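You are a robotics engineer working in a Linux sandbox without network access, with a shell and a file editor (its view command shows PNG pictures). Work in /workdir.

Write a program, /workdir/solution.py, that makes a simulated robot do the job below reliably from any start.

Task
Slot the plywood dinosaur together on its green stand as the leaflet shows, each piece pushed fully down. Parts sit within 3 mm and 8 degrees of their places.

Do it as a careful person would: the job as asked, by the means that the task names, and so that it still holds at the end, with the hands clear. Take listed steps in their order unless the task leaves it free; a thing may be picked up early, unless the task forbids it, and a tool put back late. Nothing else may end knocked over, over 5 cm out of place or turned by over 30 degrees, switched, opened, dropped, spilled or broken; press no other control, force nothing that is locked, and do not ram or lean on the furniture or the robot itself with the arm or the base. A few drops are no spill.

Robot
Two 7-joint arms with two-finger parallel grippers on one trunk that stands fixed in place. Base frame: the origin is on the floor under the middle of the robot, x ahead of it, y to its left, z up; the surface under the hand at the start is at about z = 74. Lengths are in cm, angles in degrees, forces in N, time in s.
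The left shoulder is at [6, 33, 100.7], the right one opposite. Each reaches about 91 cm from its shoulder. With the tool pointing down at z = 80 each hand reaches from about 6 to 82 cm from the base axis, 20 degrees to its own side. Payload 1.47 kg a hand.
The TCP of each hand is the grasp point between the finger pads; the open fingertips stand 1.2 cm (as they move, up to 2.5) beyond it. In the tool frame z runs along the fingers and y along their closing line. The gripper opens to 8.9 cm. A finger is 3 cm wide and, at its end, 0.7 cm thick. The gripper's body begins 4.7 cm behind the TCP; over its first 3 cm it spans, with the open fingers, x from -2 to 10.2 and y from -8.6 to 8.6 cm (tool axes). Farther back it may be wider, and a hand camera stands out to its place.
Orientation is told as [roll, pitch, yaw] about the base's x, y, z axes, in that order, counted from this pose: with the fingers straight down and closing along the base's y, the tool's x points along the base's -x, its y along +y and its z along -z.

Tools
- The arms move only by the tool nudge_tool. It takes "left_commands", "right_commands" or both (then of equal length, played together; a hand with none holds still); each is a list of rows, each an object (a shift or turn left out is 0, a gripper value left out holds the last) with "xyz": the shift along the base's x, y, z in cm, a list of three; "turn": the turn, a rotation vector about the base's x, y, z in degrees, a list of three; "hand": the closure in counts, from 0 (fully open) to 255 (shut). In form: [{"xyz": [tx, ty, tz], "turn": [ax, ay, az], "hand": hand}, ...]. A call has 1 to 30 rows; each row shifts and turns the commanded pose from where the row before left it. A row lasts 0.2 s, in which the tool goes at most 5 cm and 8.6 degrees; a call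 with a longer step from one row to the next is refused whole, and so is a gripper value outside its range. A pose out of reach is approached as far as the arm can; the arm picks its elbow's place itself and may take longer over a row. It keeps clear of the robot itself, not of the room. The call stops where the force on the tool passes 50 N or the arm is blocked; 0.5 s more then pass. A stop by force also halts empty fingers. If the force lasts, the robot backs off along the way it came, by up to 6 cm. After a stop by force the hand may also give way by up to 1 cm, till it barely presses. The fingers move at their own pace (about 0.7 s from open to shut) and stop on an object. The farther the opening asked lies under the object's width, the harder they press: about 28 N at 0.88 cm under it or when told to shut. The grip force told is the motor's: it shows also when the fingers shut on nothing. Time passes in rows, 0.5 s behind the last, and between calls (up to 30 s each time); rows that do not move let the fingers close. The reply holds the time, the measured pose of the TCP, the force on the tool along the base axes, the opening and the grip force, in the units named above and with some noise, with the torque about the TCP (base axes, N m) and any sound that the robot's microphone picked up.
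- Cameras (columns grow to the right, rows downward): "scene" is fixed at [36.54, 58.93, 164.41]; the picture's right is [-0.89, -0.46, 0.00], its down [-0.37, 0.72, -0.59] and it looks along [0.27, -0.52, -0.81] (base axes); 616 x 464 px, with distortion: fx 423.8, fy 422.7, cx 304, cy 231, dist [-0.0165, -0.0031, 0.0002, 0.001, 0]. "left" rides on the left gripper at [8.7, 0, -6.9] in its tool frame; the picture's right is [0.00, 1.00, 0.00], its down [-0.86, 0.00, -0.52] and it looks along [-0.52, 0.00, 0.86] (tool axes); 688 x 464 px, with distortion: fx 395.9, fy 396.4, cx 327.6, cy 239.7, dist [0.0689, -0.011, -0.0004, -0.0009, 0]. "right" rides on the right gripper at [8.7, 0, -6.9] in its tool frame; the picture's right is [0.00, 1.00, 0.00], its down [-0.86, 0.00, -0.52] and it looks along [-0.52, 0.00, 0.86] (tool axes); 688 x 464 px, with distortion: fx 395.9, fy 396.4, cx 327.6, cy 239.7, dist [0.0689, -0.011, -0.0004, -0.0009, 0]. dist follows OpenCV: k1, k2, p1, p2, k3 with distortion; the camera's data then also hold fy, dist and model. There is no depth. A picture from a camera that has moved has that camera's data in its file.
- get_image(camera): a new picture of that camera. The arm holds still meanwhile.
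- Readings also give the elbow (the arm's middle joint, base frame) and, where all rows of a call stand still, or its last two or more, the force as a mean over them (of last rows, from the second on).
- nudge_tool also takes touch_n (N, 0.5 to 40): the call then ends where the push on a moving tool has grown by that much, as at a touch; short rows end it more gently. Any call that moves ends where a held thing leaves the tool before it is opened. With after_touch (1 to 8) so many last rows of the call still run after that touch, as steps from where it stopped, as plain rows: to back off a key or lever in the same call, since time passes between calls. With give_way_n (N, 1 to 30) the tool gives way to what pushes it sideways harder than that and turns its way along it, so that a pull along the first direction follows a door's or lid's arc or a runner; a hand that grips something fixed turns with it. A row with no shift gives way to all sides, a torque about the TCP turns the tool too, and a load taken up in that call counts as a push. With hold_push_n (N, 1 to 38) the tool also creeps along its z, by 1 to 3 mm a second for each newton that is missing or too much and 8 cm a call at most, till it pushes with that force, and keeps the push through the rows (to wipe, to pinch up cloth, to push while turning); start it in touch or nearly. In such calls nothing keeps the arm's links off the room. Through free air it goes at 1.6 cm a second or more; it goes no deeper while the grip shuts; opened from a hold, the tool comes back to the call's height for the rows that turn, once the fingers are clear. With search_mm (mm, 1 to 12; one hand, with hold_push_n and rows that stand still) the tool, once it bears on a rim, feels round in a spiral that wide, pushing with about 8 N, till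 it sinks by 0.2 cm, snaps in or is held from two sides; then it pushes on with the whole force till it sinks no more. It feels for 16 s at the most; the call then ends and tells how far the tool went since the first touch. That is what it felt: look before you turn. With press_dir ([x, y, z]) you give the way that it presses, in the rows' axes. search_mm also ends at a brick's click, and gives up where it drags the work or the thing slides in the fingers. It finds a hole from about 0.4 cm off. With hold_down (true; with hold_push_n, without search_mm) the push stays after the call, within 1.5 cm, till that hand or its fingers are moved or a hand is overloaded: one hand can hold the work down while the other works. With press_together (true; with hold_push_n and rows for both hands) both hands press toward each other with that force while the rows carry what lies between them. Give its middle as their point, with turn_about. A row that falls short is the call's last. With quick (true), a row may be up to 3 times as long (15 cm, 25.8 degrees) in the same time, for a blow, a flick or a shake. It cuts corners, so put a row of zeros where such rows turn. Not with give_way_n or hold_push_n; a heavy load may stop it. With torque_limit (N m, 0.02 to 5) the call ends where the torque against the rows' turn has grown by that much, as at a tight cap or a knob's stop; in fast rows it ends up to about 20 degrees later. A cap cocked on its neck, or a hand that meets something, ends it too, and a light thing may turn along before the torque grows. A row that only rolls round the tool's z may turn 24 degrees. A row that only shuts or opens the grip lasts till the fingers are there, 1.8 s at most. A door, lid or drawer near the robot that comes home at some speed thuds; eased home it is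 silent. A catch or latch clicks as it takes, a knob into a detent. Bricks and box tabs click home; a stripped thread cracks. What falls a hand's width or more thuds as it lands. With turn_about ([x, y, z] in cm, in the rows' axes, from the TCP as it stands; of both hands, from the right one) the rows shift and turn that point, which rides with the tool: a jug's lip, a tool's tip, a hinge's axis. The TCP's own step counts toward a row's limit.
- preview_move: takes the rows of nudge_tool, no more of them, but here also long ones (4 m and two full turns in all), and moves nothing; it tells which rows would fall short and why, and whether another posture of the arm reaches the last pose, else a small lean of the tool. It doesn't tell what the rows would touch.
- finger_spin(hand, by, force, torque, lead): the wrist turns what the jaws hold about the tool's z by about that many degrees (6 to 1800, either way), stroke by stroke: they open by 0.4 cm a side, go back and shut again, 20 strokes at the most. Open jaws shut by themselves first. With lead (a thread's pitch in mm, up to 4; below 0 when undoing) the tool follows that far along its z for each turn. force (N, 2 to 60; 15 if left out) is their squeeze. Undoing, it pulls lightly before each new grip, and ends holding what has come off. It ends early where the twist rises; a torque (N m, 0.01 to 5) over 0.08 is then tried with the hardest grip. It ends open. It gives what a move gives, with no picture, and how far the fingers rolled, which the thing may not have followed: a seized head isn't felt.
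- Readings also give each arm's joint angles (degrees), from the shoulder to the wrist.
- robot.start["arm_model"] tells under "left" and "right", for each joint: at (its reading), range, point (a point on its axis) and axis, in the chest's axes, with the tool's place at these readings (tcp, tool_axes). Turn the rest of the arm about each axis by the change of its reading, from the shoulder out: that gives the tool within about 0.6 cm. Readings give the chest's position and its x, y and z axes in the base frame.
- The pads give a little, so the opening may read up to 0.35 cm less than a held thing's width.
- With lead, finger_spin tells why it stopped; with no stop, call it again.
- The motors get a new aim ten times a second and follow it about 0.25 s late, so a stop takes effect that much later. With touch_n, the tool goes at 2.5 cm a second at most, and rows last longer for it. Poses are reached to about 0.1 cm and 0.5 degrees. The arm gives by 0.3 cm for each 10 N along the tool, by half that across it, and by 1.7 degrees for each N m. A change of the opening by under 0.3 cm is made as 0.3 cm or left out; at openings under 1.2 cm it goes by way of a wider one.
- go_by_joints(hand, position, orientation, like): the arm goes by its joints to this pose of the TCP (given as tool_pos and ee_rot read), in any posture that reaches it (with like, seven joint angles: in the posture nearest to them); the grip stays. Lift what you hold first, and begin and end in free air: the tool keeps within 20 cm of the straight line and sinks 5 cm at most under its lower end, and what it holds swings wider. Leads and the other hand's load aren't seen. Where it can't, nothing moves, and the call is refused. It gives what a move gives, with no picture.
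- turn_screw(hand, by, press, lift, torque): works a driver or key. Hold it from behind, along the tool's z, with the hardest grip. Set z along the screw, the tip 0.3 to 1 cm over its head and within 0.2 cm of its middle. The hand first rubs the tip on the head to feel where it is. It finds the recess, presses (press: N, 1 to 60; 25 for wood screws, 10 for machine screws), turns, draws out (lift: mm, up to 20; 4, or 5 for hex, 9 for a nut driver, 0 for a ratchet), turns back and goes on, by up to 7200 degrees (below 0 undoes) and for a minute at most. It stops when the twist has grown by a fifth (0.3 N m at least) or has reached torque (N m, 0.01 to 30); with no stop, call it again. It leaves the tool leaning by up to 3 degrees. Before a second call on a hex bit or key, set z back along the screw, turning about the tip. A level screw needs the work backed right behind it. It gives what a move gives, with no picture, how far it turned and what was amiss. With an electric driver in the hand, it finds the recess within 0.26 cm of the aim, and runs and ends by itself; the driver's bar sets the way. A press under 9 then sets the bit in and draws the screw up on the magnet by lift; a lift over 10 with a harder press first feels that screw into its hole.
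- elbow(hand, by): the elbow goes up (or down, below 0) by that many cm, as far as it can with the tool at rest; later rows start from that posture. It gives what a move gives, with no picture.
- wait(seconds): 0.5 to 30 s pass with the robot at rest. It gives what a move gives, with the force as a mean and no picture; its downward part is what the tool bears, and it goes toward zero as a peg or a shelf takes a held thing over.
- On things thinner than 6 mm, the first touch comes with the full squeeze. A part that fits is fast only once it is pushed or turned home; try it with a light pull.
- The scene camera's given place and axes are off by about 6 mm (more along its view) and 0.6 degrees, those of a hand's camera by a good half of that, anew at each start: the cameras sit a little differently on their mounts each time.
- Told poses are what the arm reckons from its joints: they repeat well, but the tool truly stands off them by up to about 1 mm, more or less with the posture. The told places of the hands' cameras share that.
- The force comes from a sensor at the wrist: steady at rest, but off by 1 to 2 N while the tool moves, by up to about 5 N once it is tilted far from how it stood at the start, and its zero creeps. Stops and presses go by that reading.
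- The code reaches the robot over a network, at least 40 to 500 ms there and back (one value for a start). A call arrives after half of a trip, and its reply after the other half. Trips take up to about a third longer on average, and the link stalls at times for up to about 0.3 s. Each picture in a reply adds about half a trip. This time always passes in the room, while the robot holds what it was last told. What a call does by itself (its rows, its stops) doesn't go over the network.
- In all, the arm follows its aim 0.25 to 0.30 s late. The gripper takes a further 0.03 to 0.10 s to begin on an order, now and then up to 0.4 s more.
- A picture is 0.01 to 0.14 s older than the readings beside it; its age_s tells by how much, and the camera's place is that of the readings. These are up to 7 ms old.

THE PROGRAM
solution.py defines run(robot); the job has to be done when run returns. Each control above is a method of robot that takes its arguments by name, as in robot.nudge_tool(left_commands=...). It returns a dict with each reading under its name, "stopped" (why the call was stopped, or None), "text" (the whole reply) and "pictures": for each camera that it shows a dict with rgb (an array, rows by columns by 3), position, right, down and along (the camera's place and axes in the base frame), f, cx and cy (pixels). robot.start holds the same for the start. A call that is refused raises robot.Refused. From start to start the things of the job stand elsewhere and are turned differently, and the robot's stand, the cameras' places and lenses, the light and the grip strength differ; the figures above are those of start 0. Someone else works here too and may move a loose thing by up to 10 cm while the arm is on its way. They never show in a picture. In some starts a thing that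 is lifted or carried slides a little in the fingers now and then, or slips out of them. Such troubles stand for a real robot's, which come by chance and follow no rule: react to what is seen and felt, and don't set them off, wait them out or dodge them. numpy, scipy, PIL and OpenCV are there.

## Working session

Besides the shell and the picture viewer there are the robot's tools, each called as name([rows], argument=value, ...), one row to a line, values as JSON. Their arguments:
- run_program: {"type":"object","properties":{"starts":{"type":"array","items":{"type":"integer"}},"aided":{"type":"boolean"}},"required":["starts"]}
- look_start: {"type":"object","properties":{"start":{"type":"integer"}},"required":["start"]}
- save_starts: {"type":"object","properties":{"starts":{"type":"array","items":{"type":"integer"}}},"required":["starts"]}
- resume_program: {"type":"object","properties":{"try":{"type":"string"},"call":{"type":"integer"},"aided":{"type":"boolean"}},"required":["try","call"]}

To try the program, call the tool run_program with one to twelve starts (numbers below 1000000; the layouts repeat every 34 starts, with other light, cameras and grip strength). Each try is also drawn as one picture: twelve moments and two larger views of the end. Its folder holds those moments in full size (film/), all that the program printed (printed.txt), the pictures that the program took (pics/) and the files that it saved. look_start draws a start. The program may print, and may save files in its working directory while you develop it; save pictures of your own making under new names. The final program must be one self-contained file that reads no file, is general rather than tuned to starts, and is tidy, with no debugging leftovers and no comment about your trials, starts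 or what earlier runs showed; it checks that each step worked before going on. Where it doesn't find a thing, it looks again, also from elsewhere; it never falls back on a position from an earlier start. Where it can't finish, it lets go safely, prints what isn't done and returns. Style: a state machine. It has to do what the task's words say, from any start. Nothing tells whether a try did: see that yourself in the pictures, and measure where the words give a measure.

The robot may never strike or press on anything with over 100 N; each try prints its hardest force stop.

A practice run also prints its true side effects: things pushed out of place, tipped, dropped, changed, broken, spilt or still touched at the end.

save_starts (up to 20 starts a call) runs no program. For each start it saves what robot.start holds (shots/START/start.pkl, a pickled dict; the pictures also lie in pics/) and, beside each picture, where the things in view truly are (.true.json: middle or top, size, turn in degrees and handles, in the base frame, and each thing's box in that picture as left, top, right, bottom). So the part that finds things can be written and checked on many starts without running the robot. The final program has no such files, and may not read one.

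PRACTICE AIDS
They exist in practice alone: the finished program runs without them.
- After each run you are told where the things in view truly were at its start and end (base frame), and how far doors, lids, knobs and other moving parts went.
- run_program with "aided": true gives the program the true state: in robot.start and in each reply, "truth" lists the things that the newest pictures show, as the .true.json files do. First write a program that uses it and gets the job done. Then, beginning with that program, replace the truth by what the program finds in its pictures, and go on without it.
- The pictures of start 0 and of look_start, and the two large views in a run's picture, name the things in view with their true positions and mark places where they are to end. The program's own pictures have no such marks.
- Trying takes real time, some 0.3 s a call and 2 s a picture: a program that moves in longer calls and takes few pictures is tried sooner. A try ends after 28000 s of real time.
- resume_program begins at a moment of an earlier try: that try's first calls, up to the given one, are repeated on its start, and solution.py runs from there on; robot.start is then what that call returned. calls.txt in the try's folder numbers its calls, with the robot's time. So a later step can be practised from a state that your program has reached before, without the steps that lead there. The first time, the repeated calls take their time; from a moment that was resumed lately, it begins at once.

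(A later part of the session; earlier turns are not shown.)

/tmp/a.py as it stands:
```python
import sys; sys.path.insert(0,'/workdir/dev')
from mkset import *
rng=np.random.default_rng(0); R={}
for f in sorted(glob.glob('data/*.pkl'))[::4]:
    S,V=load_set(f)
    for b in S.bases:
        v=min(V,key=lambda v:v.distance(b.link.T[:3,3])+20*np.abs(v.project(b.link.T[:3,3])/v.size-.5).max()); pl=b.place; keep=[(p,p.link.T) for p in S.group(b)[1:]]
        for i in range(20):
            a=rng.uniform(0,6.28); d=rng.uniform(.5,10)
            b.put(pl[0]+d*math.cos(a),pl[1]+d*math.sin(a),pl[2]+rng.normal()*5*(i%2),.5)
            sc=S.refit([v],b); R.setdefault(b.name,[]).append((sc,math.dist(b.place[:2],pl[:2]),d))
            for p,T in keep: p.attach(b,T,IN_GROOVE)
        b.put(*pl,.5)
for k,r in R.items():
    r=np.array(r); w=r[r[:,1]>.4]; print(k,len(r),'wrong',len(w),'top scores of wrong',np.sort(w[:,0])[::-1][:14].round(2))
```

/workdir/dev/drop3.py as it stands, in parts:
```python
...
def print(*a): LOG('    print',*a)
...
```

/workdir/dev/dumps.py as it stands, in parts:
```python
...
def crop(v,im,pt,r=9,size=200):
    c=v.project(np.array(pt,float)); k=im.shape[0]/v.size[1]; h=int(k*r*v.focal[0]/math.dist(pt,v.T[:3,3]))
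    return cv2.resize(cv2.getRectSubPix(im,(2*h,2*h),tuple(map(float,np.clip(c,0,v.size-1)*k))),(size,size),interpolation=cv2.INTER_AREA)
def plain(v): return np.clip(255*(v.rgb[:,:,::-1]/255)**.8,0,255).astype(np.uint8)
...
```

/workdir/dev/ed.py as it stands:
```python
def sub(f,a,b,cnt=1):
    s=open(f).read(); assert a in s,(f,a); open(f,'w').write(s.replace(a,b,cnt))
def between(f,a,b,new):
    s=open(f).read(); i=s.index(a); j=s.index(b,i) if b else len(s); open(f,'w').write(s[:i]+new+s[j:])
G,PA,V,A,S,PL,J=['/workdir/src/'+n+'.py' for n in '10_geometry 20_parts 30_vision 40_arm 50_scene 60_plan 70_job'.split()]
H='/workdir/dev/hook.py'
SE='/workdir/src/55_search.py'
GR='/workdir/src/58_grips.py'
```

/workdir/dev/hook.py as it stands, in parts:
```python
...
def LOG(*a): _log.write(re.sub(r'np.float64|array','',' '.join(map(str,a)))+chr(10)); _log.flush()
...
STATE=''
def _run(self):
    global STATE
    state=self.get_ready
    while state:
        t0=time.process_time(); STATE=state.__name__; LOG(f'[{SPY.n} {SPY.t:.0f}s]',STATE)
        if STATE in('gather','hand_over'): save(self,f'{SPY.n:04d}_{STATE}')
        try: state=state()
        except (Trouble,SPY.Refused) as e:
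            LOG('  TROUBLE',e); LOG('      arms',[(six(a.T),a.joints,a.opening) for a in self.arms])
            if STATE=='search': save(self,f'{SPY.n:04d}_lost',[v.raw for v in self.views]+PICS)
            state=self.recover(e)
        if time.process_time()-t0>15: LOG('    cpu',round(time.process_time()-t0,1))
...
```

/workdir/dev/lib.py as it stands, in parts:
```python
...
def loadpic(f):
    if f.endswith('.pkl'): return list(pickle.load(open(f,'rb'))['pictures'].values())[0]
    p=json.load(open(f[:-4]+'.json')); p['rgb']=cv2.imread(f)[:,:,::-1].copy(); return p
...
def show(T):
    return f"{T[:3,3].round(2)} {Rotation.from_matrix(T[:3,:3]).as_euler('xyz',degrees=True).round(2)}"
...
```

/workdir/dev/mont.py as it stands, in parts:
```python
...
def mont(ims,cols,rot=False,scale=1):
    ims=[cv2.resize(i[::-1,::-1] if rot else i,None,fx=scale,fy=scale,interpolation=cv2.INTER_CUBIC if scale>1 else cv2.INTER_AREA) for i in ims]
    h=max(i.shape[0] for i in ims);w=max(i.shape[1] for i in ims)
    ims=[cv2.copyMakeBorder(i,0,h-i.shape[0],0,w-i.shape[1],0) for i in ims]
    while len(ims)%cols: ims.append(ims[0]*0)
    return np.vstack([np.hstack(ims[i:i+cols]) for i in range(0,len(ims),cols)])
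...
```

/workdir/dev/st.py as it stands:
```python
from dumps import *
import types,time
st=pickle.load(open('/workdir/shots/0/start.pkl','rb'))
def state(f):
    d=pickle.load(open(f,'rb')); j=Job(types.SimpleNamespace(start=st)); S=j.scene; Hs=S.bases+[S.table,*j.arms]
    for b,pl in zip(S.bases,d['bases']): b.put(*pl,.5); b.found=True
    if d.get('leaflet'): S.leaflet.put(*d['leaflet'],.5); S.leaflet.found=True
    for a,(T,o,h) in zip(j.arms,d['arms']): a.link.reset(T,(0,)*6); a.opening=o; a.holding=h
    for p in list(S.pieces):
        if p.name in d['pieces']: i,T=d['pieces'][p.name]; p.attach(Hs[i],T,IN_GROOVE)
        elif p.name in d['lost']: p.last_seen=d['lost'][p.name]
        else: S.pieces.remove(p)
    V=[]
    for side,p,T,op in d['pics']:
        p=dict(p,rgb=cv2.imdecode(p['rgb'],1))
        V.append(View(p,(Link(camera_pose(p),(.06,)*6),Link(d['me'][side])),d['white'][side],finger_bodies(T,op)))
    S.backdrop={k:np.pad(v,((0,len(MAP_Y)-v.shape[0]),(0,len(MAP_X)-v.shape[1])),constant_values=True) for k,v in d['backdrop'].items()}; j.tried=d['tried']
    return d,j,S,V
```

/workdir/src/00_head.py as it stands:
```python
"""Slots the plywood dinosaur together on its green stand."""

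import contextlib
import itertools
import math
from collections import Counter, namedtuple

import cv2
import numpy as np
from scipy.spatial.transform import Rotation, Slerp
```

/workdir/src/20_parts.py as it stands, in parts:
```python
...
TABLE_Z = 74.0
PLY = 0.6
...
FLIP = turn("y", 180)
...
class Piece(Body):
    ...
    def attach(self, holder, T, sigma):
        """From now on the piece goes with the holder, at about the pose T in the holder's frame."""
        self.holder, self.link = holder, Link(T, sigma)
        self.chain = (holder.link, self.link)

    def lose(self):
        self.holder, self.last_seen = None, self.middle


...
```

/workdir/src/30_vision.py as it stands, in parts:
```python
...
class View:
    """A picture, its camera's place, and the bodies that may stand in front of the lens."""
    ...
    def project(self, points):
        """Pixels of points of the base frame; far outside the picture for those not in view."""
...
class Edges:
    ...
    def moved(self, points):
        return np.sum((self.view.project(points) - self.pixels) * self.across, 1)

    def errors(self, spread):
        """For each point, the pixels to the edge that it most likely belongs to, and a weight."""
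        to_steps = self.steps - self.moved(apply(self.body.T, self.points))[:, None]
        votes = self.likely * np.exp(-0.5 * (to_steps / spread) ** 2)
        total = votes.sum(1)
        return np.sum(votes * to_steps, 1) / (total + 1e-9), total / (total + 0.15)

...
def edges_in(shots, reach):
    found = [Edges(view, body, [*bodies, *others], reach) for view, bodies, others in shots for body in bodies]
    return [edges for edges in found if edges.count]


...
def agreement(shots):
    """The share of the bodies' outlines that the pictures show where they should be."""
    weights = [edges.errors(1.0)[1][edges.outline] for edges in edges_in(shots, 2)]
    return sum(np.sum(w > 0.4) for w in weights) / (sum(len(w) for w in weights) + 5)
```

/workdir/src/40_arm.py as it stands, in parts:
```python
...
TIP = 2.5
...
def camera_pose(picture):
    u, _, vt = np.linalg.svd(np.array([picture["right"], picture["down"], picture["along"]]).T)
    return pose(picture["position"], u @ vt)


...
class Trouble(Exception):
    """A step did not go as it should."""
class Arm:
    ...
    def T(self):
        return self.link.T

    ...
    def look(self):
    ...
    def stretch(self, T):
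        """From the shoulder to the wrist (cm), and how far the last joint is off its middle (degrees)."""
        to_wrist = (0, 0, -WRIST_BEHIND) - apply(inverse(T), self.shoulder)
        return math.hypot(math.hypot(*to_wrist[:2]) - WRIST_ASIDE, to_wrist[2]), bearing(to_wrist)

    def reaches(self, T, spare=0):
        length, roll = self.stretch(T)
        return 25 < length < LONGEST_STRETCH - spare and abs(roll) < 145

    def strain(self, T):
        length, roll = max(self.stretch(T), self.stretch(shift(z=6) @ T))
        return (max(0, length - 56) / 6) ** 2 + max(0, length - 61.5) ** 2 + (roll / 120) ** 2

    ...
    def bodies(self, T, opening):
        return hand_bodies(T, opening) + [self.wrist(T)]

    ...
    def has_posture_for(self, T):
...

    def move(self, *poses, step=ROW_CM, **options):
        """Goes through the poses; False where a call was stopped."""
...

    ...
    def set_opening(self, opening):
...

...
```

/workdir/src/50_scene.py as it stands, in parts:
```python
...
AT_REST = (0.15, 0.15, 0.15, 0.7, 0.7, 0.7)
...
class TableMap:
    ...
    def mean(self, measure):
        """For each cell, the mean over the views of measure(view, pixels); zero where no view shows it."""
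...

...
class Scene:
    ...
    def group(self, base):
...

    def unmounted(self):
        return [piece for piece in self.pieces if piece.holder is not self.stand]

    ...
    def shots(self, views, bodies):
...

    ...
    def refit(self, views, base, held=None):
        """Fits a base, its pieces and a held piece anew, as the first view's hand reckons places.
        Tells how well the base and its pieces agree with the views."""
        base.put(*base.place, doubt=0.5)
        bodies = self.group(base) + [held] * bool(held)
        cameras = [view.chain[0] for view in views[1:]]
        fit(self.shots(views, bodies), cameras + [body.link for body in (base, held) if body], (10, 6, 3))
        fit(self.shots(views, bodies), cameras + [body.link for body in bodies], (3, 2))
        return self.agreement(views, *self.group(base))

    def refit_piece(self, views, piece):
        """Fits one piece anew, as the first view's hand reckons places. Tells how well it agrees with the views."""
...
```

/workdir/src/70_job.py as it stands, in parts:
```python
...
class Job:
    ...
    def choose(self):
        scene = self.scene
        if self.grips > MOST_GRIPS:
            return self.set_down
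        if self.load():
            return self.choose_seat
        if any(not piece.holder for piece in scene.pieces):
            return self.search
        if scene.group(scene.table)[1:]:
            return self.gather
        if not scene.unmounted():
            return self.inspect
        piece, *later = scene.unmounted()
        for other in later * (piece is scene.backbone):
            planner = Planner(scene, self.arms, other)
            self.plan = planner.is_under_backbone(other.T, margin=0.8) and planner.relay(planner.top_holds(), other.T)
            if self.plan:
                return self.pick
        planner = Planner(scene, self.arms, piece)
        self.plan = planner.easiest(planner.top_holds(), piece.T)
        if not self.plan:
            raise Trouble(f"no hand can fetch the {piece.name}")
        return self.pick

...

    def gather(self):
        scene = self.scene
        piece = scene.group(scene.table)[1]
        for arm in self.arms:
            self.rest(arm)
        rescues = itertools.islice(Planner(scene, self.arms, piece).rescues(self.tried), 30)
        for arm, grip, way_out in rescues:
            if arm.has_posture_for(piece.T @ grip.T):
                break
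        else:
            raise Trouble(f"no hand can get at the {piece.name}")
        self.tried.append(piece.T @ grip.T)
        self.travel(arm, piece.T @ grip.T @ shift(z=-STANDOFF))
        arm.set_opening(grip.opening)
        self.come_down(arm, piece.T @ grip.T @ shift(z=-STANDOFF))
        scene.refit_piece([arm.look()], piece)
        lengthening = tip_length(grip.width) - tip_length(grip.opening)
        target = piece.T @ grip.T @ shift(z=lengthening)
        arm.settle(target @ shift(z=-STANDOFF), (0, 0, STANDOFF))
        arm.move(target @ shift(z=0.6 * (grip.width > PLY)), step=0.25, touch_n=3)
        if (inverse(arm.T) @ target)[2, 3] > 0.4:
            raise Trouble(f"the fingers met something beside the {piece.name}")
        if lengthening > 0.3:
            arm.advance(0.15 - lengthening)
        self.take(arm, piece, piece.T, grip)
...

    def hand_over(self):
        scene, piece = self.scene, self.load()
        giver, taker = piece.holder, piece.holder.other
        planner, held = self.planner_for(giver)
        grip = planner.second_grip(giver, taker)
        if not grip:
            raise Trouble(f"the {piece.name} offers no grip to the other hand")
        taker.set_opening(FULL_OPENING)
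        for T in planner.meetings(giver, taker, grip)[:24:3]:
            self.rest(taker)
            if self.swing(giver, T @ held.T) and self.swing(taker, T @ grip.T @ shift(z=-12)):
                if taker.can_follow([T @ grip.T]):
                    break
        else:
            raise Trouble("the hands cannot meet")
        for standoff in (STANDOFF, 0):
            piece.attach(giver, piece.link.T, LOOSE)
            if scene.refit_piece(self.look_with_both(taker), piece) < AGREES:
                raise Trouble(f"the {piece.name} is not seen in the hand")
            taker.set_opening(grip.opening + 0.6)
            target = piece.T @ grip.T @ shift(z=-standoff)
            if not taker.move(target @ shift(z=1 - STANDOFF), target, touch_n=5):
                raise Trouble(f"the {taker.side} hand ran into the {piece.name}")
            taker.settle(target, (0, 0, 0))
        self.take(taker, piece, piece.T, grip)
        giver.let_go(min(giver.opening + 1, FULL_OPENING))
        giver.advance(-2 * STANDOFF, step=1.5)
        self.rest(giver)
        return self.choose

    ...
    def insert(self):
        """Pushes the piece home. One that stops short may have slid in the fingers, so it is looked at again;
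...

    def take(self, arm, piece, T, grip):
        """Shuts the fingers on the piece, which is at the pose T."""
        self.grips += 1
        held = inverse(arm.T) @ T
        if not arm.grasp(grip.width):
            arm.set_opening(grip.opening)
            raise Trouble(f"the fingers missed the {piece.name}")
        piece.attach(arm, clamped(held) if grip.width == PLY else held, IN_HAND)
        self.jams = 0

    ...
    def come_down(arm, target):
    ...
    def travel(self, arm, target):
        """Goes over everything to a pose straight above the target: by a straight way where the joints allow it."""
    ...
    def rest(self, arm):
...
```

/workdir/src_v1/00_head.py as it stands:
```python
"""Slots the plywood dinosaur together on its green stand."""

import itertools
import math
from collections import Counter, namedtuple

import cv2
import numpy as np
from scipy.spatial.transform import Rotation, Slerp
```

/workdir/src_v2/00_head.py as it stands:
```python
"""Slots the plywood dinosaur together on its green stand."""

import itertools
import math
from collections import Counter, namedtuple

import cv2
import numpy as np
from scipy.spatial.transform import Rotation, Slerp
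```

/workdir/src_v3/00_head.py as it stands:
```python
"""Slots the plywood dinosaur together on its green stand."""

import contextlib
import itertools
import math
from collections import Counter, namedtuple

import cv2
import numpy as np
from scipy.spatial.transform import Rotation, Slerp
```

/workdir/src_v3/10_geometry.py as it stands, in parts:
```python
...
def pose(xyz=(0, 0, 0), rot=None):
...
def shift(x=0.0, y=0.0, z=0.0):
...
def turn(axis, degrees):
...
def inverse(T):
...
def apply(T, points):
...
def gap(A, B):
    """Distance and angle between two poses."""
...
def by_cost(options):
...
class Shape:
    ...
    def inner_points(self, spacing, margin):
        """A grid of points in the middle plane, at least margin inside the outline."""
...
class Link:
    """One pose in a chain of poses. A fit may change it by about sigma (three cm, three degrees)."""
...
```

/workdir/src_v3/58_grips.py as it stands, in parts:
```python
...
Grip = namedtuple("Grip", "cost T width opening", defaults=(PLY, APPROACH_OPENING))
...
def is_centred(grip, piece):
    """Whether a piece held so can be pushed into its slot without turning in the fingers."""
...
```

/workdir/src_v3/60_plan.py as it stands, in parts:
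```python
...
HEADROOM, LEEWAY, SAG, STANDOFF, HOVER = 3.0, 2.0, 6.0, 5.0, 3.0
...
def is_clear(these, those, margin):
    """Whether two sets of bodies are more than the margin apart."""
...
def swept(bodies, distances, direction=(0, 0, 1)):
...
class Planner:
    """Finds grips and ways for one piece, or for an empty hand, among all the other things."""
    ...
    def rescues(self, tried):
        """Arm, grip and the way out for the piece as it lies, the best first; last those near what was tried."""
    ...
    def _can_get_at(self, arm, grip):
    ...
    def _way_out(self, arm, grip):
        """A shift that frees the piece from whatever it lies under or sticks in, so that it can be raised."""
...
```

```bash
cd /workdir && export OMP_NUM_THREADS=1 OPENBLAS_NUM_THREADS=1; cat > /tmp/e.py <<'E'
exec(open('/workdir/dev/ed.py').read())
s=open(V).read().rstrip('\n')
open(V,'w').write(s+'''


def agreement_along(shots, direction):
    """The same share among those parts of the outlines that a shift in this direction would move."""
    weights = [edges.errors(1.0)[1][edges.outline & edges.sensitive_to(direction)] for edges in edges_in(shots, 2)]
    return (sum(np.sum(w > 0.4) for w in weights) + 8) / (sum(len(w) for w in weights) + 8)
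''')
sub(V,'''    def errors(self, spread):''','''    def sensitive_to(self, direction):
        return np.abs(self.moved(apply(self.body.T, self.points) + 0.1 * direction)) > 0.6

    def errors(self, spread):''')
sub(S,'''        return self.agreement(views, *self.group(base))
''','''        shots = self.shots(views, self.group(base))
        return min(agreement(shots), *(agreement_along(shots, base.link.T[:3, axis]) for axis in (0, 1)))
''')
E
python3 /tmp/e.py; cat >> /tmp/a.py <<'E'
for k,r in R.items():
    r=np.array(r); print(k,'right',np.sort(r[r[:,1]<.2,0])[:8].round(2))
E
python3 /tmp/a.py; cat src/58_grips.py src/60_plan.py
```

```text
stand 160 wrong 125 top scores of wrong [0.45 0.29 0.23 0.23 0.21 0.18 0.18 0.17 0.16 0.16 0.16 0.15 0.15 0.15]
batten 160 wrong 145 top scores of wrong [0.71 0.62 0.57 0.56 0.53 0.52 0.5  0.5  0.5  0.48 0.47 0.46 0.45 0.43]
block 320 wrong 274 top scores of wrong [0.52 0.39 0.36 0.29 0.27 0.26 0.25 0.23 0.23 0.22 0.22 0.21 0.21 0.2 ]
stand right [0.88 0.89 0.89 0.89 0.97 0.98 0.98 0.98]
batten right [0.82 0.82 0.82 0.85 0.86 0.86 0.87 0.89]
block right [0.38 0.62 0.75 0.76 0.76 0.76 0.76 0.77]


# ---------------------------------------------------------------- grips

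APPROACH_OPENING, RELEASE_OPENING = 1.6, 1.25
HALF_PAD = 1.1

# T is the tool's pose in the piece's frame; the fingers come with the opening and stop at the width.
Grip = namedtuple("Grip", "cost T width opening", defaults=(PLY, APPROACH_OPENING))


def top_grips(piece):
    """Ways to hold a piece by its faces in the middle of its top."""
    asides = {"backbone": (0, -2.8, 2.8), "horns": (-0.8, 0.8)}.get(piece.name, (0, -0.7, 0.7))
    for way, tilt, less, aside in itertools.product((np.eye(4), FLIP), range(-20, 51, 5), (0, 0.3, 0.6, 0.8, 1), asides):
        cost = (abs(tilt - 10) / 15) ** 2 + 3 * less + 1.5 * bool(aside)
        pinch = shift(aside, piece.shape.high[1] - piece.bite + less + 1)
        yield Grip(cost, pinch @ way @ turn("z", tilt) @ UPRIGHT @ shift(z=1 - TIP))


def face_grips(piece):
    """Ways to hold a piece by its faces from any side: best where much is pinched, near its middle."""
    inner = piece.shape.inner_points(0.25, 0)
    for angle in range(0, 360, 15):
        points = apply(turn("z", -angle), inner)
        for aside, bite in itertools.product(np.arange(points[:, 0].min(), points[:, 0].max(), 0.8), (3.2, 2.0)):
            strip = points[np.abs(points[:, 0] - aside) < HALF_PAD]
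            tip = strip[:, 1].max() - bite
            pinched = strip[strip[:, 1] > tip]
            area = piece.shape.area * len(pinched) / len(points)
            if area > 1.5:
                cost = 8 / area + math.dist(pinched.mean(0), points.mean(0)) / 3
                for way in (np.eye(4), FLIP):
                    yield Grip(cost, turn("z", angle) @ shift(aside, tip) @ way @ UPRIGHT @ shift(z=-TIP))


def edge_grips(piece):
    """Ways to pinch a lying piece between two opposite edges, with the fingers' ends or with their corners."""
    points, normals = piece.shape.rim()
    middle = piece.shape.inner_points(0.25, 0).mean(0)
    for point, normal in zip(points, normals):
        widths = np.linalg.norm(points - point, axis=1) + 1e-9
        axes = (points - point) / widths[:, None]
        squareness = np.minimum(-axes @ normal, np.sum(axes * normals, 1)) * (widths > 1) * (widths < FULL_OPENING - 0.8)
        best = squareness.argmax()
        slant, width, axis = math.degrees(math.acos(min(1, squareness[best]))), widths[best], axes[best]
        if slant > 22:
            continue
        cost = (slant / 7) ** 2 + abs(np.cross(middle - point, axis)[2]) / 3 + max(0, width - 7) + 1 / width
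        between = pose(point + axis * width / 2) @ turn("z", bearing(axis) - 90)
        for face, end, side, (tilt, aside) in itertools.product(
                (np.eye(4), FLIP), (0, 180), (1, -1), ((0, 0.2), (0, 1.1), (20, 1.4), (35, 1.5), (50, 1.5))):
            T = (between @ face @ turn("z", end) @ shift(z=PLY / 2) @ turn("y", -side * tilt)
                 @ shift(-side * aside, 0, -tip_length(width)))
            yield Grip(cost + tilt / 40, T, width, min(width + 1.2, FULL_OPENING))


def is_from_above(grip):
    """Whether a piece held so can be stood upright."""
    return abs(grip.T[2, 1]) > 0.95 and grip.T[1, 2] < -0.55


def is_centred(grip, piece):
    """Whether a piece held so can be pushed into its slot without turning in the fingers."""
    return is_from_above(grip) and abs(apply(grip.T, (0, 0, TIP - 1))[0]) < max(1.2, piece.shape.radius / 5)


# ---------------------------------------------------------------- planning

HEADROOM, LEEWAY, SAG, STANDOFF, HOVER = 3.0, 2.0, 6.0, 5.0, 3.0
RELAY_COST = 2.5
HAND_CLOUD = np.vstack([apply(body.T, body.shape.points[::4]) for body in hand_bodies(np.eye(4), APPROACH_OPENING)])
WRIST_CLOUD = WRIST.wall_points(LEEWAY)

# The seat is the piece's pose in the holder's frame.
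Plan = namedtuple("Plan", "cost piece arm grip holder seat")


def is_clear(these, those, margin):
    """Whether two sets of bodies are more than the margin apart."""
    those = [(body.shape, inverse(body.T)) for body in those]
    for body in these:
        a, T = body.shape, body.T
        for b, to_b in those:
            a_in_b = to_b @ T
            if b.box_distance(apply(a_in_b, a.middle)) < a.radius + margin and (
                    b.is_near(apply(a_in_b, a.points), margin) or a.is_near(apply(inverse(a_in_b), b.points), margin)):
                return False
    return True


def swept(bodies, distances, direction=(0, 0, 1)):
    return [Body(body.shape, Link(pose(np.multiply(direction, by)) @ body.T)) for by in distances for body in bodies]


class Planner:
    """Finds grips and ways for one piece, or for an empty hand, among all the other things."""

    def __init__(self, scene, arms, piece=None):
        self.scene, self.arms, self.piece = scene, arms, piece
        self.obstacles = scene.bodies(without=[piece, *(other for other in scene.pieces if other.holder in arms)])
        heights = np.full((len(MAP_Y), len(MAP_X)), TABLE_Z + scene.stand.size[2], np.float32)
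        self.tallest = heights.max()
        for body in self.obstacles:
            points = apply(body.T, body.shape.wall_points(LEEWAY))
            np.maximum.at(heights, map_cells(points), points[:, 2])
            if body is not scene.leaflet:
                self.tallest = max(self.tallest, points[:, 2].max())
        self.heights = cv2.dilate(heights, np.ones((2 * round(LEEWAY / MAP_CELL) + 1,) * 2))

    # Ways

    def _cloud(self, grip):
        if grip is None:
            return HAND_CLOUD
        return np.vstack([HAND_CLOUD, apply(inverse(grip.T), self.piece.shape.points[::3])])

    def route(self, arm, start, target, grip=None):
        """Poses from over the start to over the target, clear of what stands below; None if there is no such way.
        A piece is carried low. An empty hand stays over the tallest piece where it reaches that high."""
        cloud, way = self._cloud(grip), arm.way(start, target)
        clouds = (np.vstack([apply(T, cloud), apply(arm.wrist(T).T, WRIST_CLOUD)]) for T in way)
        needs = np.array([(self.heights[map_cells(points)] - points[:, 2]).max() for points in clouds])
        needs = cv2.dilate(needs[None], np.ones((1, 3)))[0]
        needs = np.minimum(np.maximum.accumulate(needs), np.maximum.accumulate(needs[::-1])[::-1])
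        poses = []
        for T, need in zip(way, needs):
            wish = need if grip else max(need, self.tallest - apply(T, cloud)[:, 2].min())
            lifts = np.maximum(np.linspace(wish + HEADROOM, need + HEADROOM / 3, 8), 0)
            poses.append(next(filter(arm.reaches, (shift(z=lift) @ T for lift in lifts)), None))
            if poses[-1] is None:
                return None
        return poses

    def lift_for_swing(self, T, grip=None):
        """How much higher the tool has to be to begin or end a move by joints."""
        return max(0, self.tallest + SAG - apply(T, self._cloud(grip))[:, 2].min())

    def aloft(self, arm, T, grip=None):
        T = shift(z=self.lift_for_swing(T, grip)) @ T
        inward = (arm.shoulder - T[:3, 3]) * (1, 1, 0)
        nearer = (pose(inward * share) @ T for share in np.arange(0, 0.5, 0.01))
        return next((T for T in nearer if arm.stretch(T)[0] < LONGEST_STRETCH - 1), T)

    def clear_spots(self):
        """Points of the table between the bases, those first that are farthest from everything."""
        taken = np.vstack([apply(body.T, body.shape.points[::5]) for body in self.obstacles])
        spots = np.vstack([np.linspace(a.link.T[:3, 3], b.link.T[:3, 3], 20)
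                           for a, b in itertools.combinations(self.scene.bases, 2)])
        return spots[np.argsort(-np.linalg.norm((spots[:, None] - taken)[..., :2], axis=-1).min(1))]

    # Standing a piece in a slot or groove

    def is_free(self, arm, T, opening):
        """Whether the hand can come straight down to the pose T, and leave it."""
        return is_clear(swept(arm.bodies(T, opening), (0, 1.5, 3.5)), self.obstacles, 0.2)

    def transfer(self, holds, source, holder, seat):
        """The best of the holds (arm and grip) to bring the piece to its seat with.
        Source is the pose at which the piece has to be picked up first, if it has to."""
        def ends(plan):
            return [T @ plan.grip.T for T in (source, holder.link.T @ plan.seat) if T is not None]

        plans = [Plan(grip.cost, self.piece, arm, grip, holder, seat @ way) for arm, grip in holds for way in self.piece.turns]
        plans = [plan._replace(cost=plan.cost + sum(map(plan.arm.strain, ends(plan))))
                 for plan in plans if all(map(plan.arm.reaches, ends(plan)))]
        for plan in by_cost(plans):
            *starts, end = ends(plan)
            hover = shift(z=self.scene.stroke(self.piece, holder) + HOVER + 0.5) @ end
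            if (self.is_free(plan.arm, end, RELEASE_OPENING) and self.route(plan.arm, ends(plan)[0], hover, plan.grip)
                    and all(self.is_free(plan.arm, T, APPROACH_OPENING) for T in starts)):
                return plan
        return None

    def top_holds(self):
        return list(itertools.product(self.arms, top_grips(self.piece)))

    def direct(self, holds, source=None):
        holds = [(arm, grip) for arm, grip in holds if is_centred(grip, self.piece)]
        return self.transfer(holds, source, self.scene.stand, self.piece.goal)

    def relay(self, holds, source=None):
        """A way to stand the piece in a free groove, from which it can go onto the dinosaur."""
        holds = [(arm, grip) for arm, grip in holds if is_from_above(grip)]
        options = []
        for base, seat in self.scene.parking_places(self.piece):
            T = base.link.T @ seat
            way_in = swept([Body(self.piece.shape, Link(T))], (2, 6, 10))
            if holds and is_clear(way_in, self.obstacles, 0.5) and not self.is_under_backbone(T, margin=1.2):
                first = self.transfer(holds, source, base, seat)
                second = first and self.direct(self.top_holds(), T)
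                if second:
                    options.append(first._replace(cost=first.cost + second.cost + RELAY_COST))
        return next(iter(by_cost(options)), None)

    def easiest(self, holds, source=None):
        """The direct way, unless a relay is much easier on the arms."""
        direct = self.direct(holds, source)
        relay = None if direct and direct.cost < 2 * RELAY_COST else self.relay(holds, source)
        return next(iter(by_cost(filter(None, (direct, relay)))), None)

    def is_under_backbone(self, T, margin):
        """Whether the piece, standing at T, could not be lifted out past the mounted backbone."""
        fingers = finger_bodies(T @ by_cost(top_grips(self.piece))[0].T, APPROACH_OPENING)
        way_out = swept([Body(self.piece.shape, Link(T))], (0, 4, 8)) + fingers
        return not is_clear(way_out, [self.scene.as_mounted(self.scene.backbone)], margin)

    # Taking up a loose piece and passing it to the other hand

    def rescues(self, tried):
        """Arm, grip and the way out for the piece as it lies, the best first; last those near what was tried."""
        piece, options = self.piece, []
        knob = (0, piece.shape.high[1] - 1, 0)
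        farthest = max(apply(body.T, body.shape.points)[:, 0].max() for body in self.scene.bodies())
        for extra, grips in ((0, top_grips), (1, face_grips), (3, edge_grips)):
            for grip in grips(piece):
                T = piece.T @ grip.T
                lean = math.degrees(math.acos(np.clip(-T[2, 2], -1, 1)))
                for arm in self.arms:
                    if lean < 65 and arm.reaches(T, spare=0.5):
                        camera = apply(T, (11, 0, -7))
                        beyond_known = max(0, camera[0] - farthest - (camera[2] - TABLE_Z) / 3)
                        on_knob = not is_centred(grip, piece) and math.dist(apply(grip.T, (0, 0, TIP)), knob) < 3.5
                        repeats = sum(off < 2 and askew < 30 for off, askew in (gap(T, other) for other in tried))
                        cost = grip.cost + extra + (lean / 35) ** 2 + arm.strain(T) + beyond_known / 2
                        options.append((cost + 2 * on_knob + 3 * repeats, arm, grip))
        for _, arm, grip in by_cost(options):
            way_out = self._way_out(arm, grip) if self._can_get_at(arm, grip) else None
            if way_out is not None:
                yield arm, grip, way_out

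    def _can_get_at(self, arm, grip):
        T = self.piece.T @ grip.T @ shift(z=tip_length(grip.width) - tip_length(grip.opening))
        hand, before = arm.bodies(T @ shift(z=-0.4), grip.opening), T @ shift(z=-STANDOFF)
        way_in = swept(hand, (0, 2), -T[:3, 2]) + swept(arm.bodies(before, grip.opening), (0, 3, 7))
        return (min(apply(body.T, body.shape.points)[:, 2].min() for body in hand) > TABLE_Z + 0.1
                and is_clear(hand_bodies(T, grip.opening), [self.piece], 0.3)
                and is_clear(way_in, self.obstacles, 0.15) and self.route(arm, before, before))

    def _way_out(self, arm, grip):
        """A shift that frees the piece from whatever it lies under or sticks in, so that it can be raised."""
        T = self.piece.T @ grip.T
        back, upward = -T[:3, 2], np.array([0, 0, 1])
        own_top = [(self.piece.T[:3, 1], 4)] * bool(self.piece.T[2, 1] > 0.6)
        sideways = [(turn("z", bearing(back) + angle)[:3, 0] + 0.3 * upward, length)
                    for length in (5, 10) for angle in (0, 45, -45, 90, -90, 135, -135, 180)]
        moving = [self.piece, *arm.bodies(T, grip.width)]
        for direction, length in [*own_top, (upward, 3), (back, 5), *sideways]:
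            out = pose(direction * length) @ T
            way = swept(moving, np.arange(1, length), direction) + swept(swept(moving, [length], direction), range(0, 14, 2))
            if arm.reaches(out) and is_clear(way, self.obstacles, -0.15) and self.route(arm, out, out, grip):
                return direction * length
        return None

    def second_grip(self, giver, taker):
        """How the other hand takes the held piece: so that it can stand it up, or else so that its top is free."""
        piece = self.piece
        there = hand_bodies(giver.T, giver.opening) + swept(hand_bodies(giver.T, giver.opening + 1), (0, 3), -giver.T[:3, 2])

        def fits(grip):
            T = piece.T @ grip.T
            return is_clear(swept(hand_bodies(T, grip.opening + 0.6), (0, 2, 5), -T[:3, 2]), there, 0.4)

        for grips in (top_grips, face_grips):
            holds = [(taker, grip) for grip in by_cost(filter(is_from_above, grips(piece)))[:300] if fits(grip)]
            plan = self.direct(holds) or self.relay(holds)
            if plan:
                return plan.grip
        top = hand_bodies(by_cost(top_grips(piece))[0].T, APPROACH_OPENING)
        return next((grip for grip in by_cost(face_grips(piece))
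                     if abs(grip.T[1, 2]) < 0.6 and is_clear(hand_bodies(grip.T, grip.opening), top, 0.6) and fits(grip)), None)

    def meetings(self, giver, taker, grip):
        """Poses of the piece, high over the table, at which both hands reach it with ease."""
        held = Grip(0, inverse(self.piece.link.T))
        between = (giver.shoulder + taker.shoulder) / 2
        place = shift(between[0] + 48, between[1] + 4, TABLE_Z)
        options = []
        for attitude in Rotation.from_quat(np.random.default_rng(0).normal(size=(3000, 4))).as_matrix():
            T = place @ pose(rot=attitude) @ pose(-self.piece.shape.middle)
            cost = sum(3 * math.dist((T @ hold.T)[:3, 2], (0.3, -0.65 * arm.sign, -0.7)) ** 2
                       for arm, hold in ((giver, held), (taker, grip)))
            options.append((cost, T))
        meetings = []
        for cost, T in by_cost(options)[:150]:
            T = shift(z=max(self.lift_for_swing(T @ hold.T, hold) for hold in (held, grip))) @ T
            if giver.reaches(T @ held.T, 2) and all(taker.reaches(T @ grip.T @ shift(z=z), 2) for z in (0, -12)):
                meetings.append((cost + giver.strain(T @ held.T) + taker.strain(T @ grip.T), T))
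        return [T for _, T in by_cost(meetings)]
```

```bash
cd /workdir && export OMP_NUM_THREADS=1 OPENBLAS_NUM_THREADS=1; cat dev/t_gather.py; sed -n 1,54p src/40_arm.py; cat > /tmp/a.py <<'E'
import sys; sys.path.insert(0,'/workdir/dev')
from st import *
ims=[]
for r,n in(('025_start351',324),('025_start360',530),('025_start356',313),('022_start4',551)):
    d,j,S,V=state(f'runs/{r}/state_{n:04d}_gather.pkl'); p=S.group(S.table)[1]; print(r,p.name,show(p.T),p.middle)
    fs=[f for f in sorted(glob.glob(f'runs/{r}/pics/*.png')) if n-12<int(os.path.basename(f).split('_')[0])<n+25]
    vs=[]
    for f in fs:
        q=loadpic(f); vs.append(View(q,(Link(camera_pose(q)),),(1,1,1)))
    vs=sorted(vs,key=lambda v:np.abs(v.project(p.middle)/v.size-.5).max())[:3]
    ims+=[crop(v,plain(v),p.middle,17,300) for v in vs]
cv2.imwrite('view/a.png',mont(ims,3))
E
python3 /tmp/a.py
```

```text
from st import *
for f in sys.argv[1:]:
    d,j,S,V=state(f); piece=S.group(S.table)[1]; t=time.time()
    print(f,piece.name,show(piece.T))
    for arm,g,w in itertools.islice(Planner(S,j.arms,piece).rescues([]),4):
        X=piece.T@g.T; print(f'  {arm.side[0]} cost {g.cost:.1f} w {g.width:.1f} at {apply(g.T,(0,0,2))[:2].round(1)} lean {math.degrees(math.acos(min(1,-X[2,2]))):.0f} out {w.round(0)}',round(time.time()-t))


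# ---------------------------------------------------------------- the arms

DOWN = turn("y", 180)
TIP = 2.5
FULL_OPENING = 8.9
WRIST_BEHIND, WRIST_ASIDE, LONGEST_STRETCH = 24.7, 7.6, 63.3
ROW_CM, ROW_DEGREES, ROWS_A_CALL = 4.0, 8.0, 30
FINEST_SHIFT, FINEST_TURN = 0.1, 0.5

# The hand: fingers as seen along the tool's x (from the pad's lower edge), the rest as seen along its y.
ALONG_X = pose(rot=[[0, 0, 1], [1, 0, 0], [0, 1, 0]])
FINGER = [Shape([[(0, 0), (0.72, 0), (0.72, -4), (0, -4)]], -1.6, 1.6, None),
          Shape([[(0.7, -1.3), (1.45, -1.3), (1.45, -4), (0.7, -4)]], -0.9, 0.9, None),
          Shape([[(0, -3.9), (1.7, -3.9), (3.5, -5.7), (4.4, -8), (4.4, -10), (0, -10)]], -1.9, 1.9, None, 0.5)]
PALM = [Shape([[(-2, -4.7), (2, -4.7), (4.5, -9), (4.5, -28), (-6.5, -28), (-6.5, -11), (-2, -7.7)]], -5, 5, None, 0.6),
        Shape([[(7, -7.5), (10.2, -5.6), (12, -8.7), (4, -17), (4, -12)]], -2, 2, None, 0.6)]
# The wrist as seen along its axis, with x up the forearm.
WRIST = Shape([arc((0, 0), (4.3, 4.3), 90, 270, 7) + [(16, -4.3), (16, 4.3)]], -9.3, 9.3, None, 1.0)


def tip_length(opening):
    """How far the fingertips stand beyond the TCP."""
    return TIP - 5.5 + math.sqrt(5.5 ** 2 - (opening / 2 - 0.85) ** 2)


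def finger_bodies(T, opening):
    return [Body(shape, Link(T @ turn("z", side) @ shift(0, opening / 2, tip_length(opening)) @ ALONG_X))
            for side in (0, 180) for shape in FINGER]


def hand_bodies(T, opening):
    return finger_bodies(T, opening) + [Body(shape, Link(T @ UPRIGHT)) for shape in PALM]


def clamped(T):
    """A piece's pose in the tool's frame once the pads have pressed it flat between them."""
    normal = np.array([0, math.copysign(1, T[1, 2]), 0])
    across = T[:3, 0] * (1, 0, 1) / math.hypot(T[0, 0], T[2, 0])
    return pose(T[:3, 3] * (1, 0, 1), np.column_stack([across, np.cross(normal, across), normal]))


def pointing_down(T):
    """The nearest tool pose with the fingers straight down."""
    level = T @ DOWN
    return shift(*T[:3, 3]) @ turn("z", bearing((level[0, 0] + level[1, 1], level[1, 0] - level[0, 1]))) @ DOWN


def camera_pose(picture):
    u, _, vt = np.linalg.svd(np.array([picture["right"], picture["down"], picture["along"]]).T)
    return pose(picture["position"], u @ vt)


025_start351 red rib [64.79 30.12 85.5 ] [-90.45  23.29  -5.88] [62.903 30.274 81.093]
025_start360 teal rib [66.97 30.4  76.83] [179.86   0.11 151.73] [69.44  34.987 76.843]
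025_start356 red rib [93.27 65.57 74.27] [179.96   0.06 -60.06] [89.112 63.177 74.272]
022_start4 pink rib [82.28  7.49 74.28] [ 179.86    0.19 -118.47] [79.363  9.07  74.289]
```

View /workdir/view/a.png

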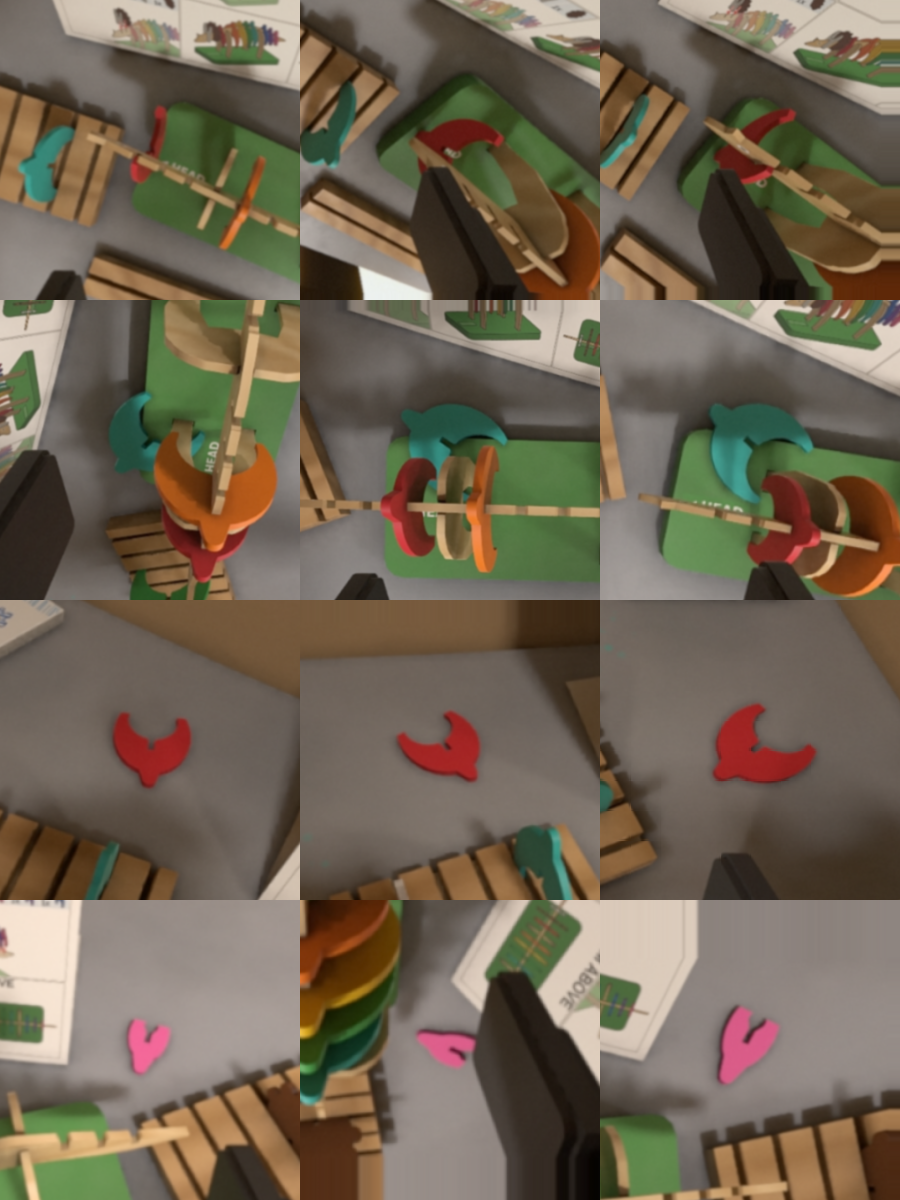

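```bash
cd /workdir && export OMP_NUM_THREADS=1 OPENBLAS_NUM_THREADS=1; rm -rf src_v4; cp -r src src_v4; cat > /tmp/e.py <<'E'
exec(open('/workdir/dev/ed.py').read())
sub('/workdir/src/00_head.py','import itertools','import copy\nimport itertools')
sub(GR,'''def is_from_above(grip):''','''def presses(piece):
    """Ways to bring the shut fingers' corners just over a face of a lying piece, near its middle."""
    middle = piece.shape.inner_points(0.25, 0).mean(0)
    spot = min(piece.shape.inner_points(0.25, 0.9), key=lambda point: math.dist(point, middle))
    for face, angle, tilt in itertools.product((np.eye(4), FLIP), range(0, 360, 20), range(-63, 64, 14)):
        T = (pose(spot) @ face @ turn("z", angle) @ shift(z=-PLY / 2 - 0.5) @ turn("y", -tilt)
             @ shift(-math.copysign(1.5, tilt), 0, -TIP))
        yield Grip(0, T, 0, 0)


def is_from_above(grip):''')
between(PL,'''    def rescues(self, tried):''','''    def _can_get_at''','''    def rescues(self, tried):
        """Arm, grip and the way out for the piece as it lies, the best first."""
        for arm, grip in self._approaches({top_grips: 0, face_grips: 1, edge_grips: 3}, tried):
            way_out = self._way_out(arm, grip)
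            if way_out is not None:
                yield arm, grip, way_out

    def drags(self, tried):
        """Arm, press and a level shift that slides the piece to where it can be taken up, the shortest first."""
        piece, stand = self.piece, self.scene.stand
        holds = list(itertools.islice(self._approaches({presses: 0}, tried), 20))
        there = copy.copy(self)
        there.piece = copy.copy(piece)
        for length, heading in itertools.product((5, 9, 14, 20), range(0, 360, 30)):
            direction = turn("z", heading)[:3, 0]
            there.piece.attach(piece.holder, pose(direction * length) @ piece.T, AT_REST)
            ways = [(arm, grip) for arm, grip in holds if arm.reaches(there.piece.T @ grip.T) and is_clear(
                swept([piece, *arm.bodies(piece.T @ grip.T, 0)], np.arange(length) + 1, direction), self.obstacles, -0.15)]
            stays_near = math.dist(there.piece.middle, stand.middle) < max(20, math.dist(piece.middle, stand.middle))
            if ways and stays_near and len(list(itertools.islice(there.rescues([]), 8))) == 8:
                yield from ((arm, grip, direction * length) for arm, grip in ways if there._can_get_at(arm, grip))

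    def _approaches(self, kinds, tried):
        """Arm and grip that get at the piece, from kinds of grips with their costs; last those near what was tried."""
        piece, options = self.piece, []
        knob = (0, piece.shape.high[1] - 1, 0)
        farthest = max(apply(body.T, body.shape.points)[:, 0].max() for body in self.scene.bodies())
        for grips, extra in kinds.items():
            for grip in grips(piece):
                T = piece.T @ grip.T
                lean = math.degrees(math.acos(np.clip(-T[2, 2], -1, 1)))
                for arm in self.arms:
                    if lean < 65 and arm.reaches(T, spare=0.5):
                        camera = apply(T, (11, 0, -7))
                        beyond_known = max(0, camera[0] - farthest - (camera[2] - TABLE_Z) / 3)
                        on_knob = not is_centred(grip, piece) and math.dist(apply(grip.T, (0, 0, TIP)), knob) < 3.5
                        repeats = sum(off < 2 and askew < 30 for off, askew in (gap(T, other) for other in tried))
                        cost = grip.cost + extra + (lean / 35) ** 2 + arm.strain(T) + beyond_known / 2
                        options.append((cost + 2 * on_knob + 3 * repeats, arm, grip))
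        return ((arm, grip) for _, arm, grip in by_cost(options) if self._can_get_at(arm, grip))

''')
sub(PL,'''        moving = [self.piece, *arm.bodies(T, grip.width)]
        for direction, length in [*own_top, (upward, 3), (back, 5), *sideways]:''','''        off_the_ends = [(self.scene.stand.T[:3, 0] * end, length) for length in (8, 14) for end in (1, -1)]
        moving = [self.piece, *arm.bodies(T, grip.width)]
        for direction, length in [*own_top, (upward, 3), (back, 5), *sideways, *off_the_ends]:''')
between(J,'''    def gather(self):''','''        lengthening =''','''    def gather(self):
        """Takes up a piece that lies loose."""
        piece = self.scene.loose()[0]
        found = self.reach_for(piece, Planner(self.scene, self.arms, piece).rescues(self.tried))
        if not found:
            return self.drag
        arm, grip, way_out = found
''')
sub(J,'''    def hand_over(self):''','''    def drag(self):
        """Slides a loose piece that no hand can take up to where one can."""
        piece = self.scene.loose()[0]
        found = self.reach_for(piece, Planner(self.scene, self.arms, piece).drags(self.tried))
        if not found:
            raise Trouble(f"no hand can get at the {piece.name}")
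        arm, press, by = found
        self.grips += 1
        if arm.move(piece.T @ press.T, shift(z=-1.5) @ piece.T @ press.T, step=0.25, touch_n=3):
            raise Trouble(f"the fingers missed the {piece.name}")
        arm.move(pose(by) @ arm.T, step=0.7, hold_push_n=5, press_dir=[0, 0, -1])
        arm.move(shift(z=1) @ arm.T, shift(z=1) @ arm.T @ shift(z=-STANDOFF), step=1)
        piece.attach(piece.holder, pose(by) @ piece.T, AT_REST)
        piece.lose()
        return self.survey

    def hand_over(self):''')
sub(J,'''    def take(self, arm, piece, T, grip):''','''    def reach_for(self, piece, options):
        """Brings a hand before a loose piece, by the first option that the joints allow. Returns that option, if any."""
        for arm in self.arms:
            self.rest(arm)
        for arm, grip, way in itertools.islice(options, 30):
            if arm.has_posture_for(piece.T @ grip.T):
                self.tried.append(piece.T @ grip.T)
                self.travel(arm, piece.T @ grip.T @ shift(z=-STANDOFF))
                arm.set_opening(grip.opening)
                self.come_down(arm, piece.T @ grip.T @ shift(z=-STANDOFF))
                self.scene.refit_piece([arm.look()], piece)
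                return arm, grip, way
        return None

    def take(self, arm, piece, T, grip):''')
sub(J,'if scene.group(scene.table)[1:]:','if scene.loose():')
sub(S,'''    def unmounted(self):''','''    def loose(self):
        return self.group(self.table)[1:]

    def unmounted(self):''')
sub(H,"if STATE in('gather','hand_over')","if STATE=='drag': LOG('    NOTE drag')\n        if STATE in('gather','hand_over')")
E
python3 /tmp/e.py; cat >> dev/t_gather.py <<'E'
    for arm,g,w in itertools.islice(Planner(S,j.arms,piece).drags([]),2):
        X=piece.T@g.T; print(f'  drag {arm.side[0]} lean {math.degrees(math.acos(min(1,-X[2,2]))):.0f} by {w.round(0)}',round(time.time()-t))
    print('  t',round(time.time()-t))
E
echo runs/025_start351/state_0324_gather.pkl runs/025_start360/state_0530_gather.pkl runs/025_start356/state_0313_gather.pkl runs/022_start4/state_0551_gather.pkl | xargs -n 2 -P 2 python3 dev/t_gather.py; grep -h -A3 "] gather" runs/02[25]*/log.txt | grep refit_piece | sed 's/.*\[(\([0-9.]*\))\].*/\1/' | sort -n | head -12 | tr '\n' ' '
```

```text
runs/025_start356/state_0313_gather.pkl red rib [93.27 65.57 74.27] [179.96   0.06 -60.06]
  t 0
runs/022_start4/state_0551_gather.pkl pink rib [82.28  7.49 74.28] [ 179.86    0.19 -118.47]
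  drag l lean 21 by [-5.  0.  0.] 2
  drag l lean 21 by [-5.  0.  0.] 2
  t 2
runs/025_start351/state_0324_gather.pkl red rib [64.79 30.12 85.5 ] [-90.45  23.29  -5.88]
  t 3
runs/025_start360/state_0530_gather.pkl teal rib [66.97 30.4  76.83] [179.86   0.11 151.73]
  l cost 8.6 w 1.6 at [ 0.  10.5] lean 0 out [-1.  8. -0.] 1
  l cost 8.6 w 1.6 at [ 0.  10.5] lean 0 out [-1.  8. -0.] 1
  l cost 8.8 w 1.4 at [ 0.  10.9] lean 0 out [-1.  8. -0.] 2
  l cost 8.8 w 1.4 at [ 0.  10.9] lean 0 out [-1.  8. -0.] 2
  drag l lean 35 by [5. 0. 0.] 3
  drag l lean 35 by [5. 0. 0.] 3
  t 3
0.7 0.82 0.84 0.87 0.89 0.89 0.89 0.9 0.92 0.92 0.93 0.93 
```

```bash
cd /workdir && export OMP_NUM_THREADS=1 OPENBLAS_NUM_THREADS=1; cat > /tmp/e.py <<'E'
exec(open('/workdir/dev/ed.py').read())
between(GR,'''def presses(piece):''','''def is_from_above''','''def presses(piece):
    """Ways to bring the shut fingers' corners just over a face of a lying piece: best near its middle."""
    spots = piece.shape.inner_points(math.sqrt(piece.shape.area / 25), 0.6)
    for spot, face, angle, tilt in itertools.product(spots, (np.eye(4), FLIP), range(0, 360, 20), range(-63, 64, 14)):
        T = (pose(spot) @ face @ turn("z", angle) @ shift(z=-PLY / 2 - 0.5) @ turn("y", -tilt)
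             @ shift(-math.copysign(1.5, tilt), 0, -TIP))
        yield Grip(math.dist(spot, spots.mean(0)), T, 0, 0)


''')
E
python3 /tmp/e.py; python3 dev/t_gather.py runs/025_start356/state_0313_gather.pkl; cat > /tmp/a.py <<'E'
import sys; sys.path.insert(0,'/workdir/dev')
from st import *
d,j,S,V=state('runs/025_start351/state_0324_gather.pkl'); p=S.loose()[0]; P=Planner(S,j.arms,p)
A=list(itertools.islice(P._approaches({top_grips: 0, face_grips: 1, edge_grips: 3},[]),50)); print(len(A))
for o in P.obstacles:
    for m in(-.15,-.25,-.29):
        if not is_clear([p],[o],m): print('touch',o.name,m)
dd=-S.stand.T[:3,0]
for k in range(1,14): print(k,[o.name for o in P.obstacles if not is_clear(swept([p],[k],dd),[o],-.15)],end=';')
print(show(inverse(S.stand.T)@p.T))
d,j,S,V=state('runs/025_start356/state_0313_gather.pkl'); p=S.loose()[0]
print(min(j.arms[0].stretch(p.T@g.T) for g in presses(p) if (p.T@g.T)[2,2]<0))
E
python3 /tmp/a.py
```

```text
runs/025_start356/state_0313_gather.pkl red rib [93.27 65.57 74.27] [179.96   0.06 -60.06]
  t 0
37
1 ['backbone'];2 ['backbone'];3 ['backbone'];4 ['backbone'];5 [];6 [];7 [];8 [];9 [];10 [];11 ['teal rib'];12 [];13 [];[-15.16   2.38  11.5 ] [-90.45  23.29  93.23]
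(60.59958964934966, -177.673596034973)
```

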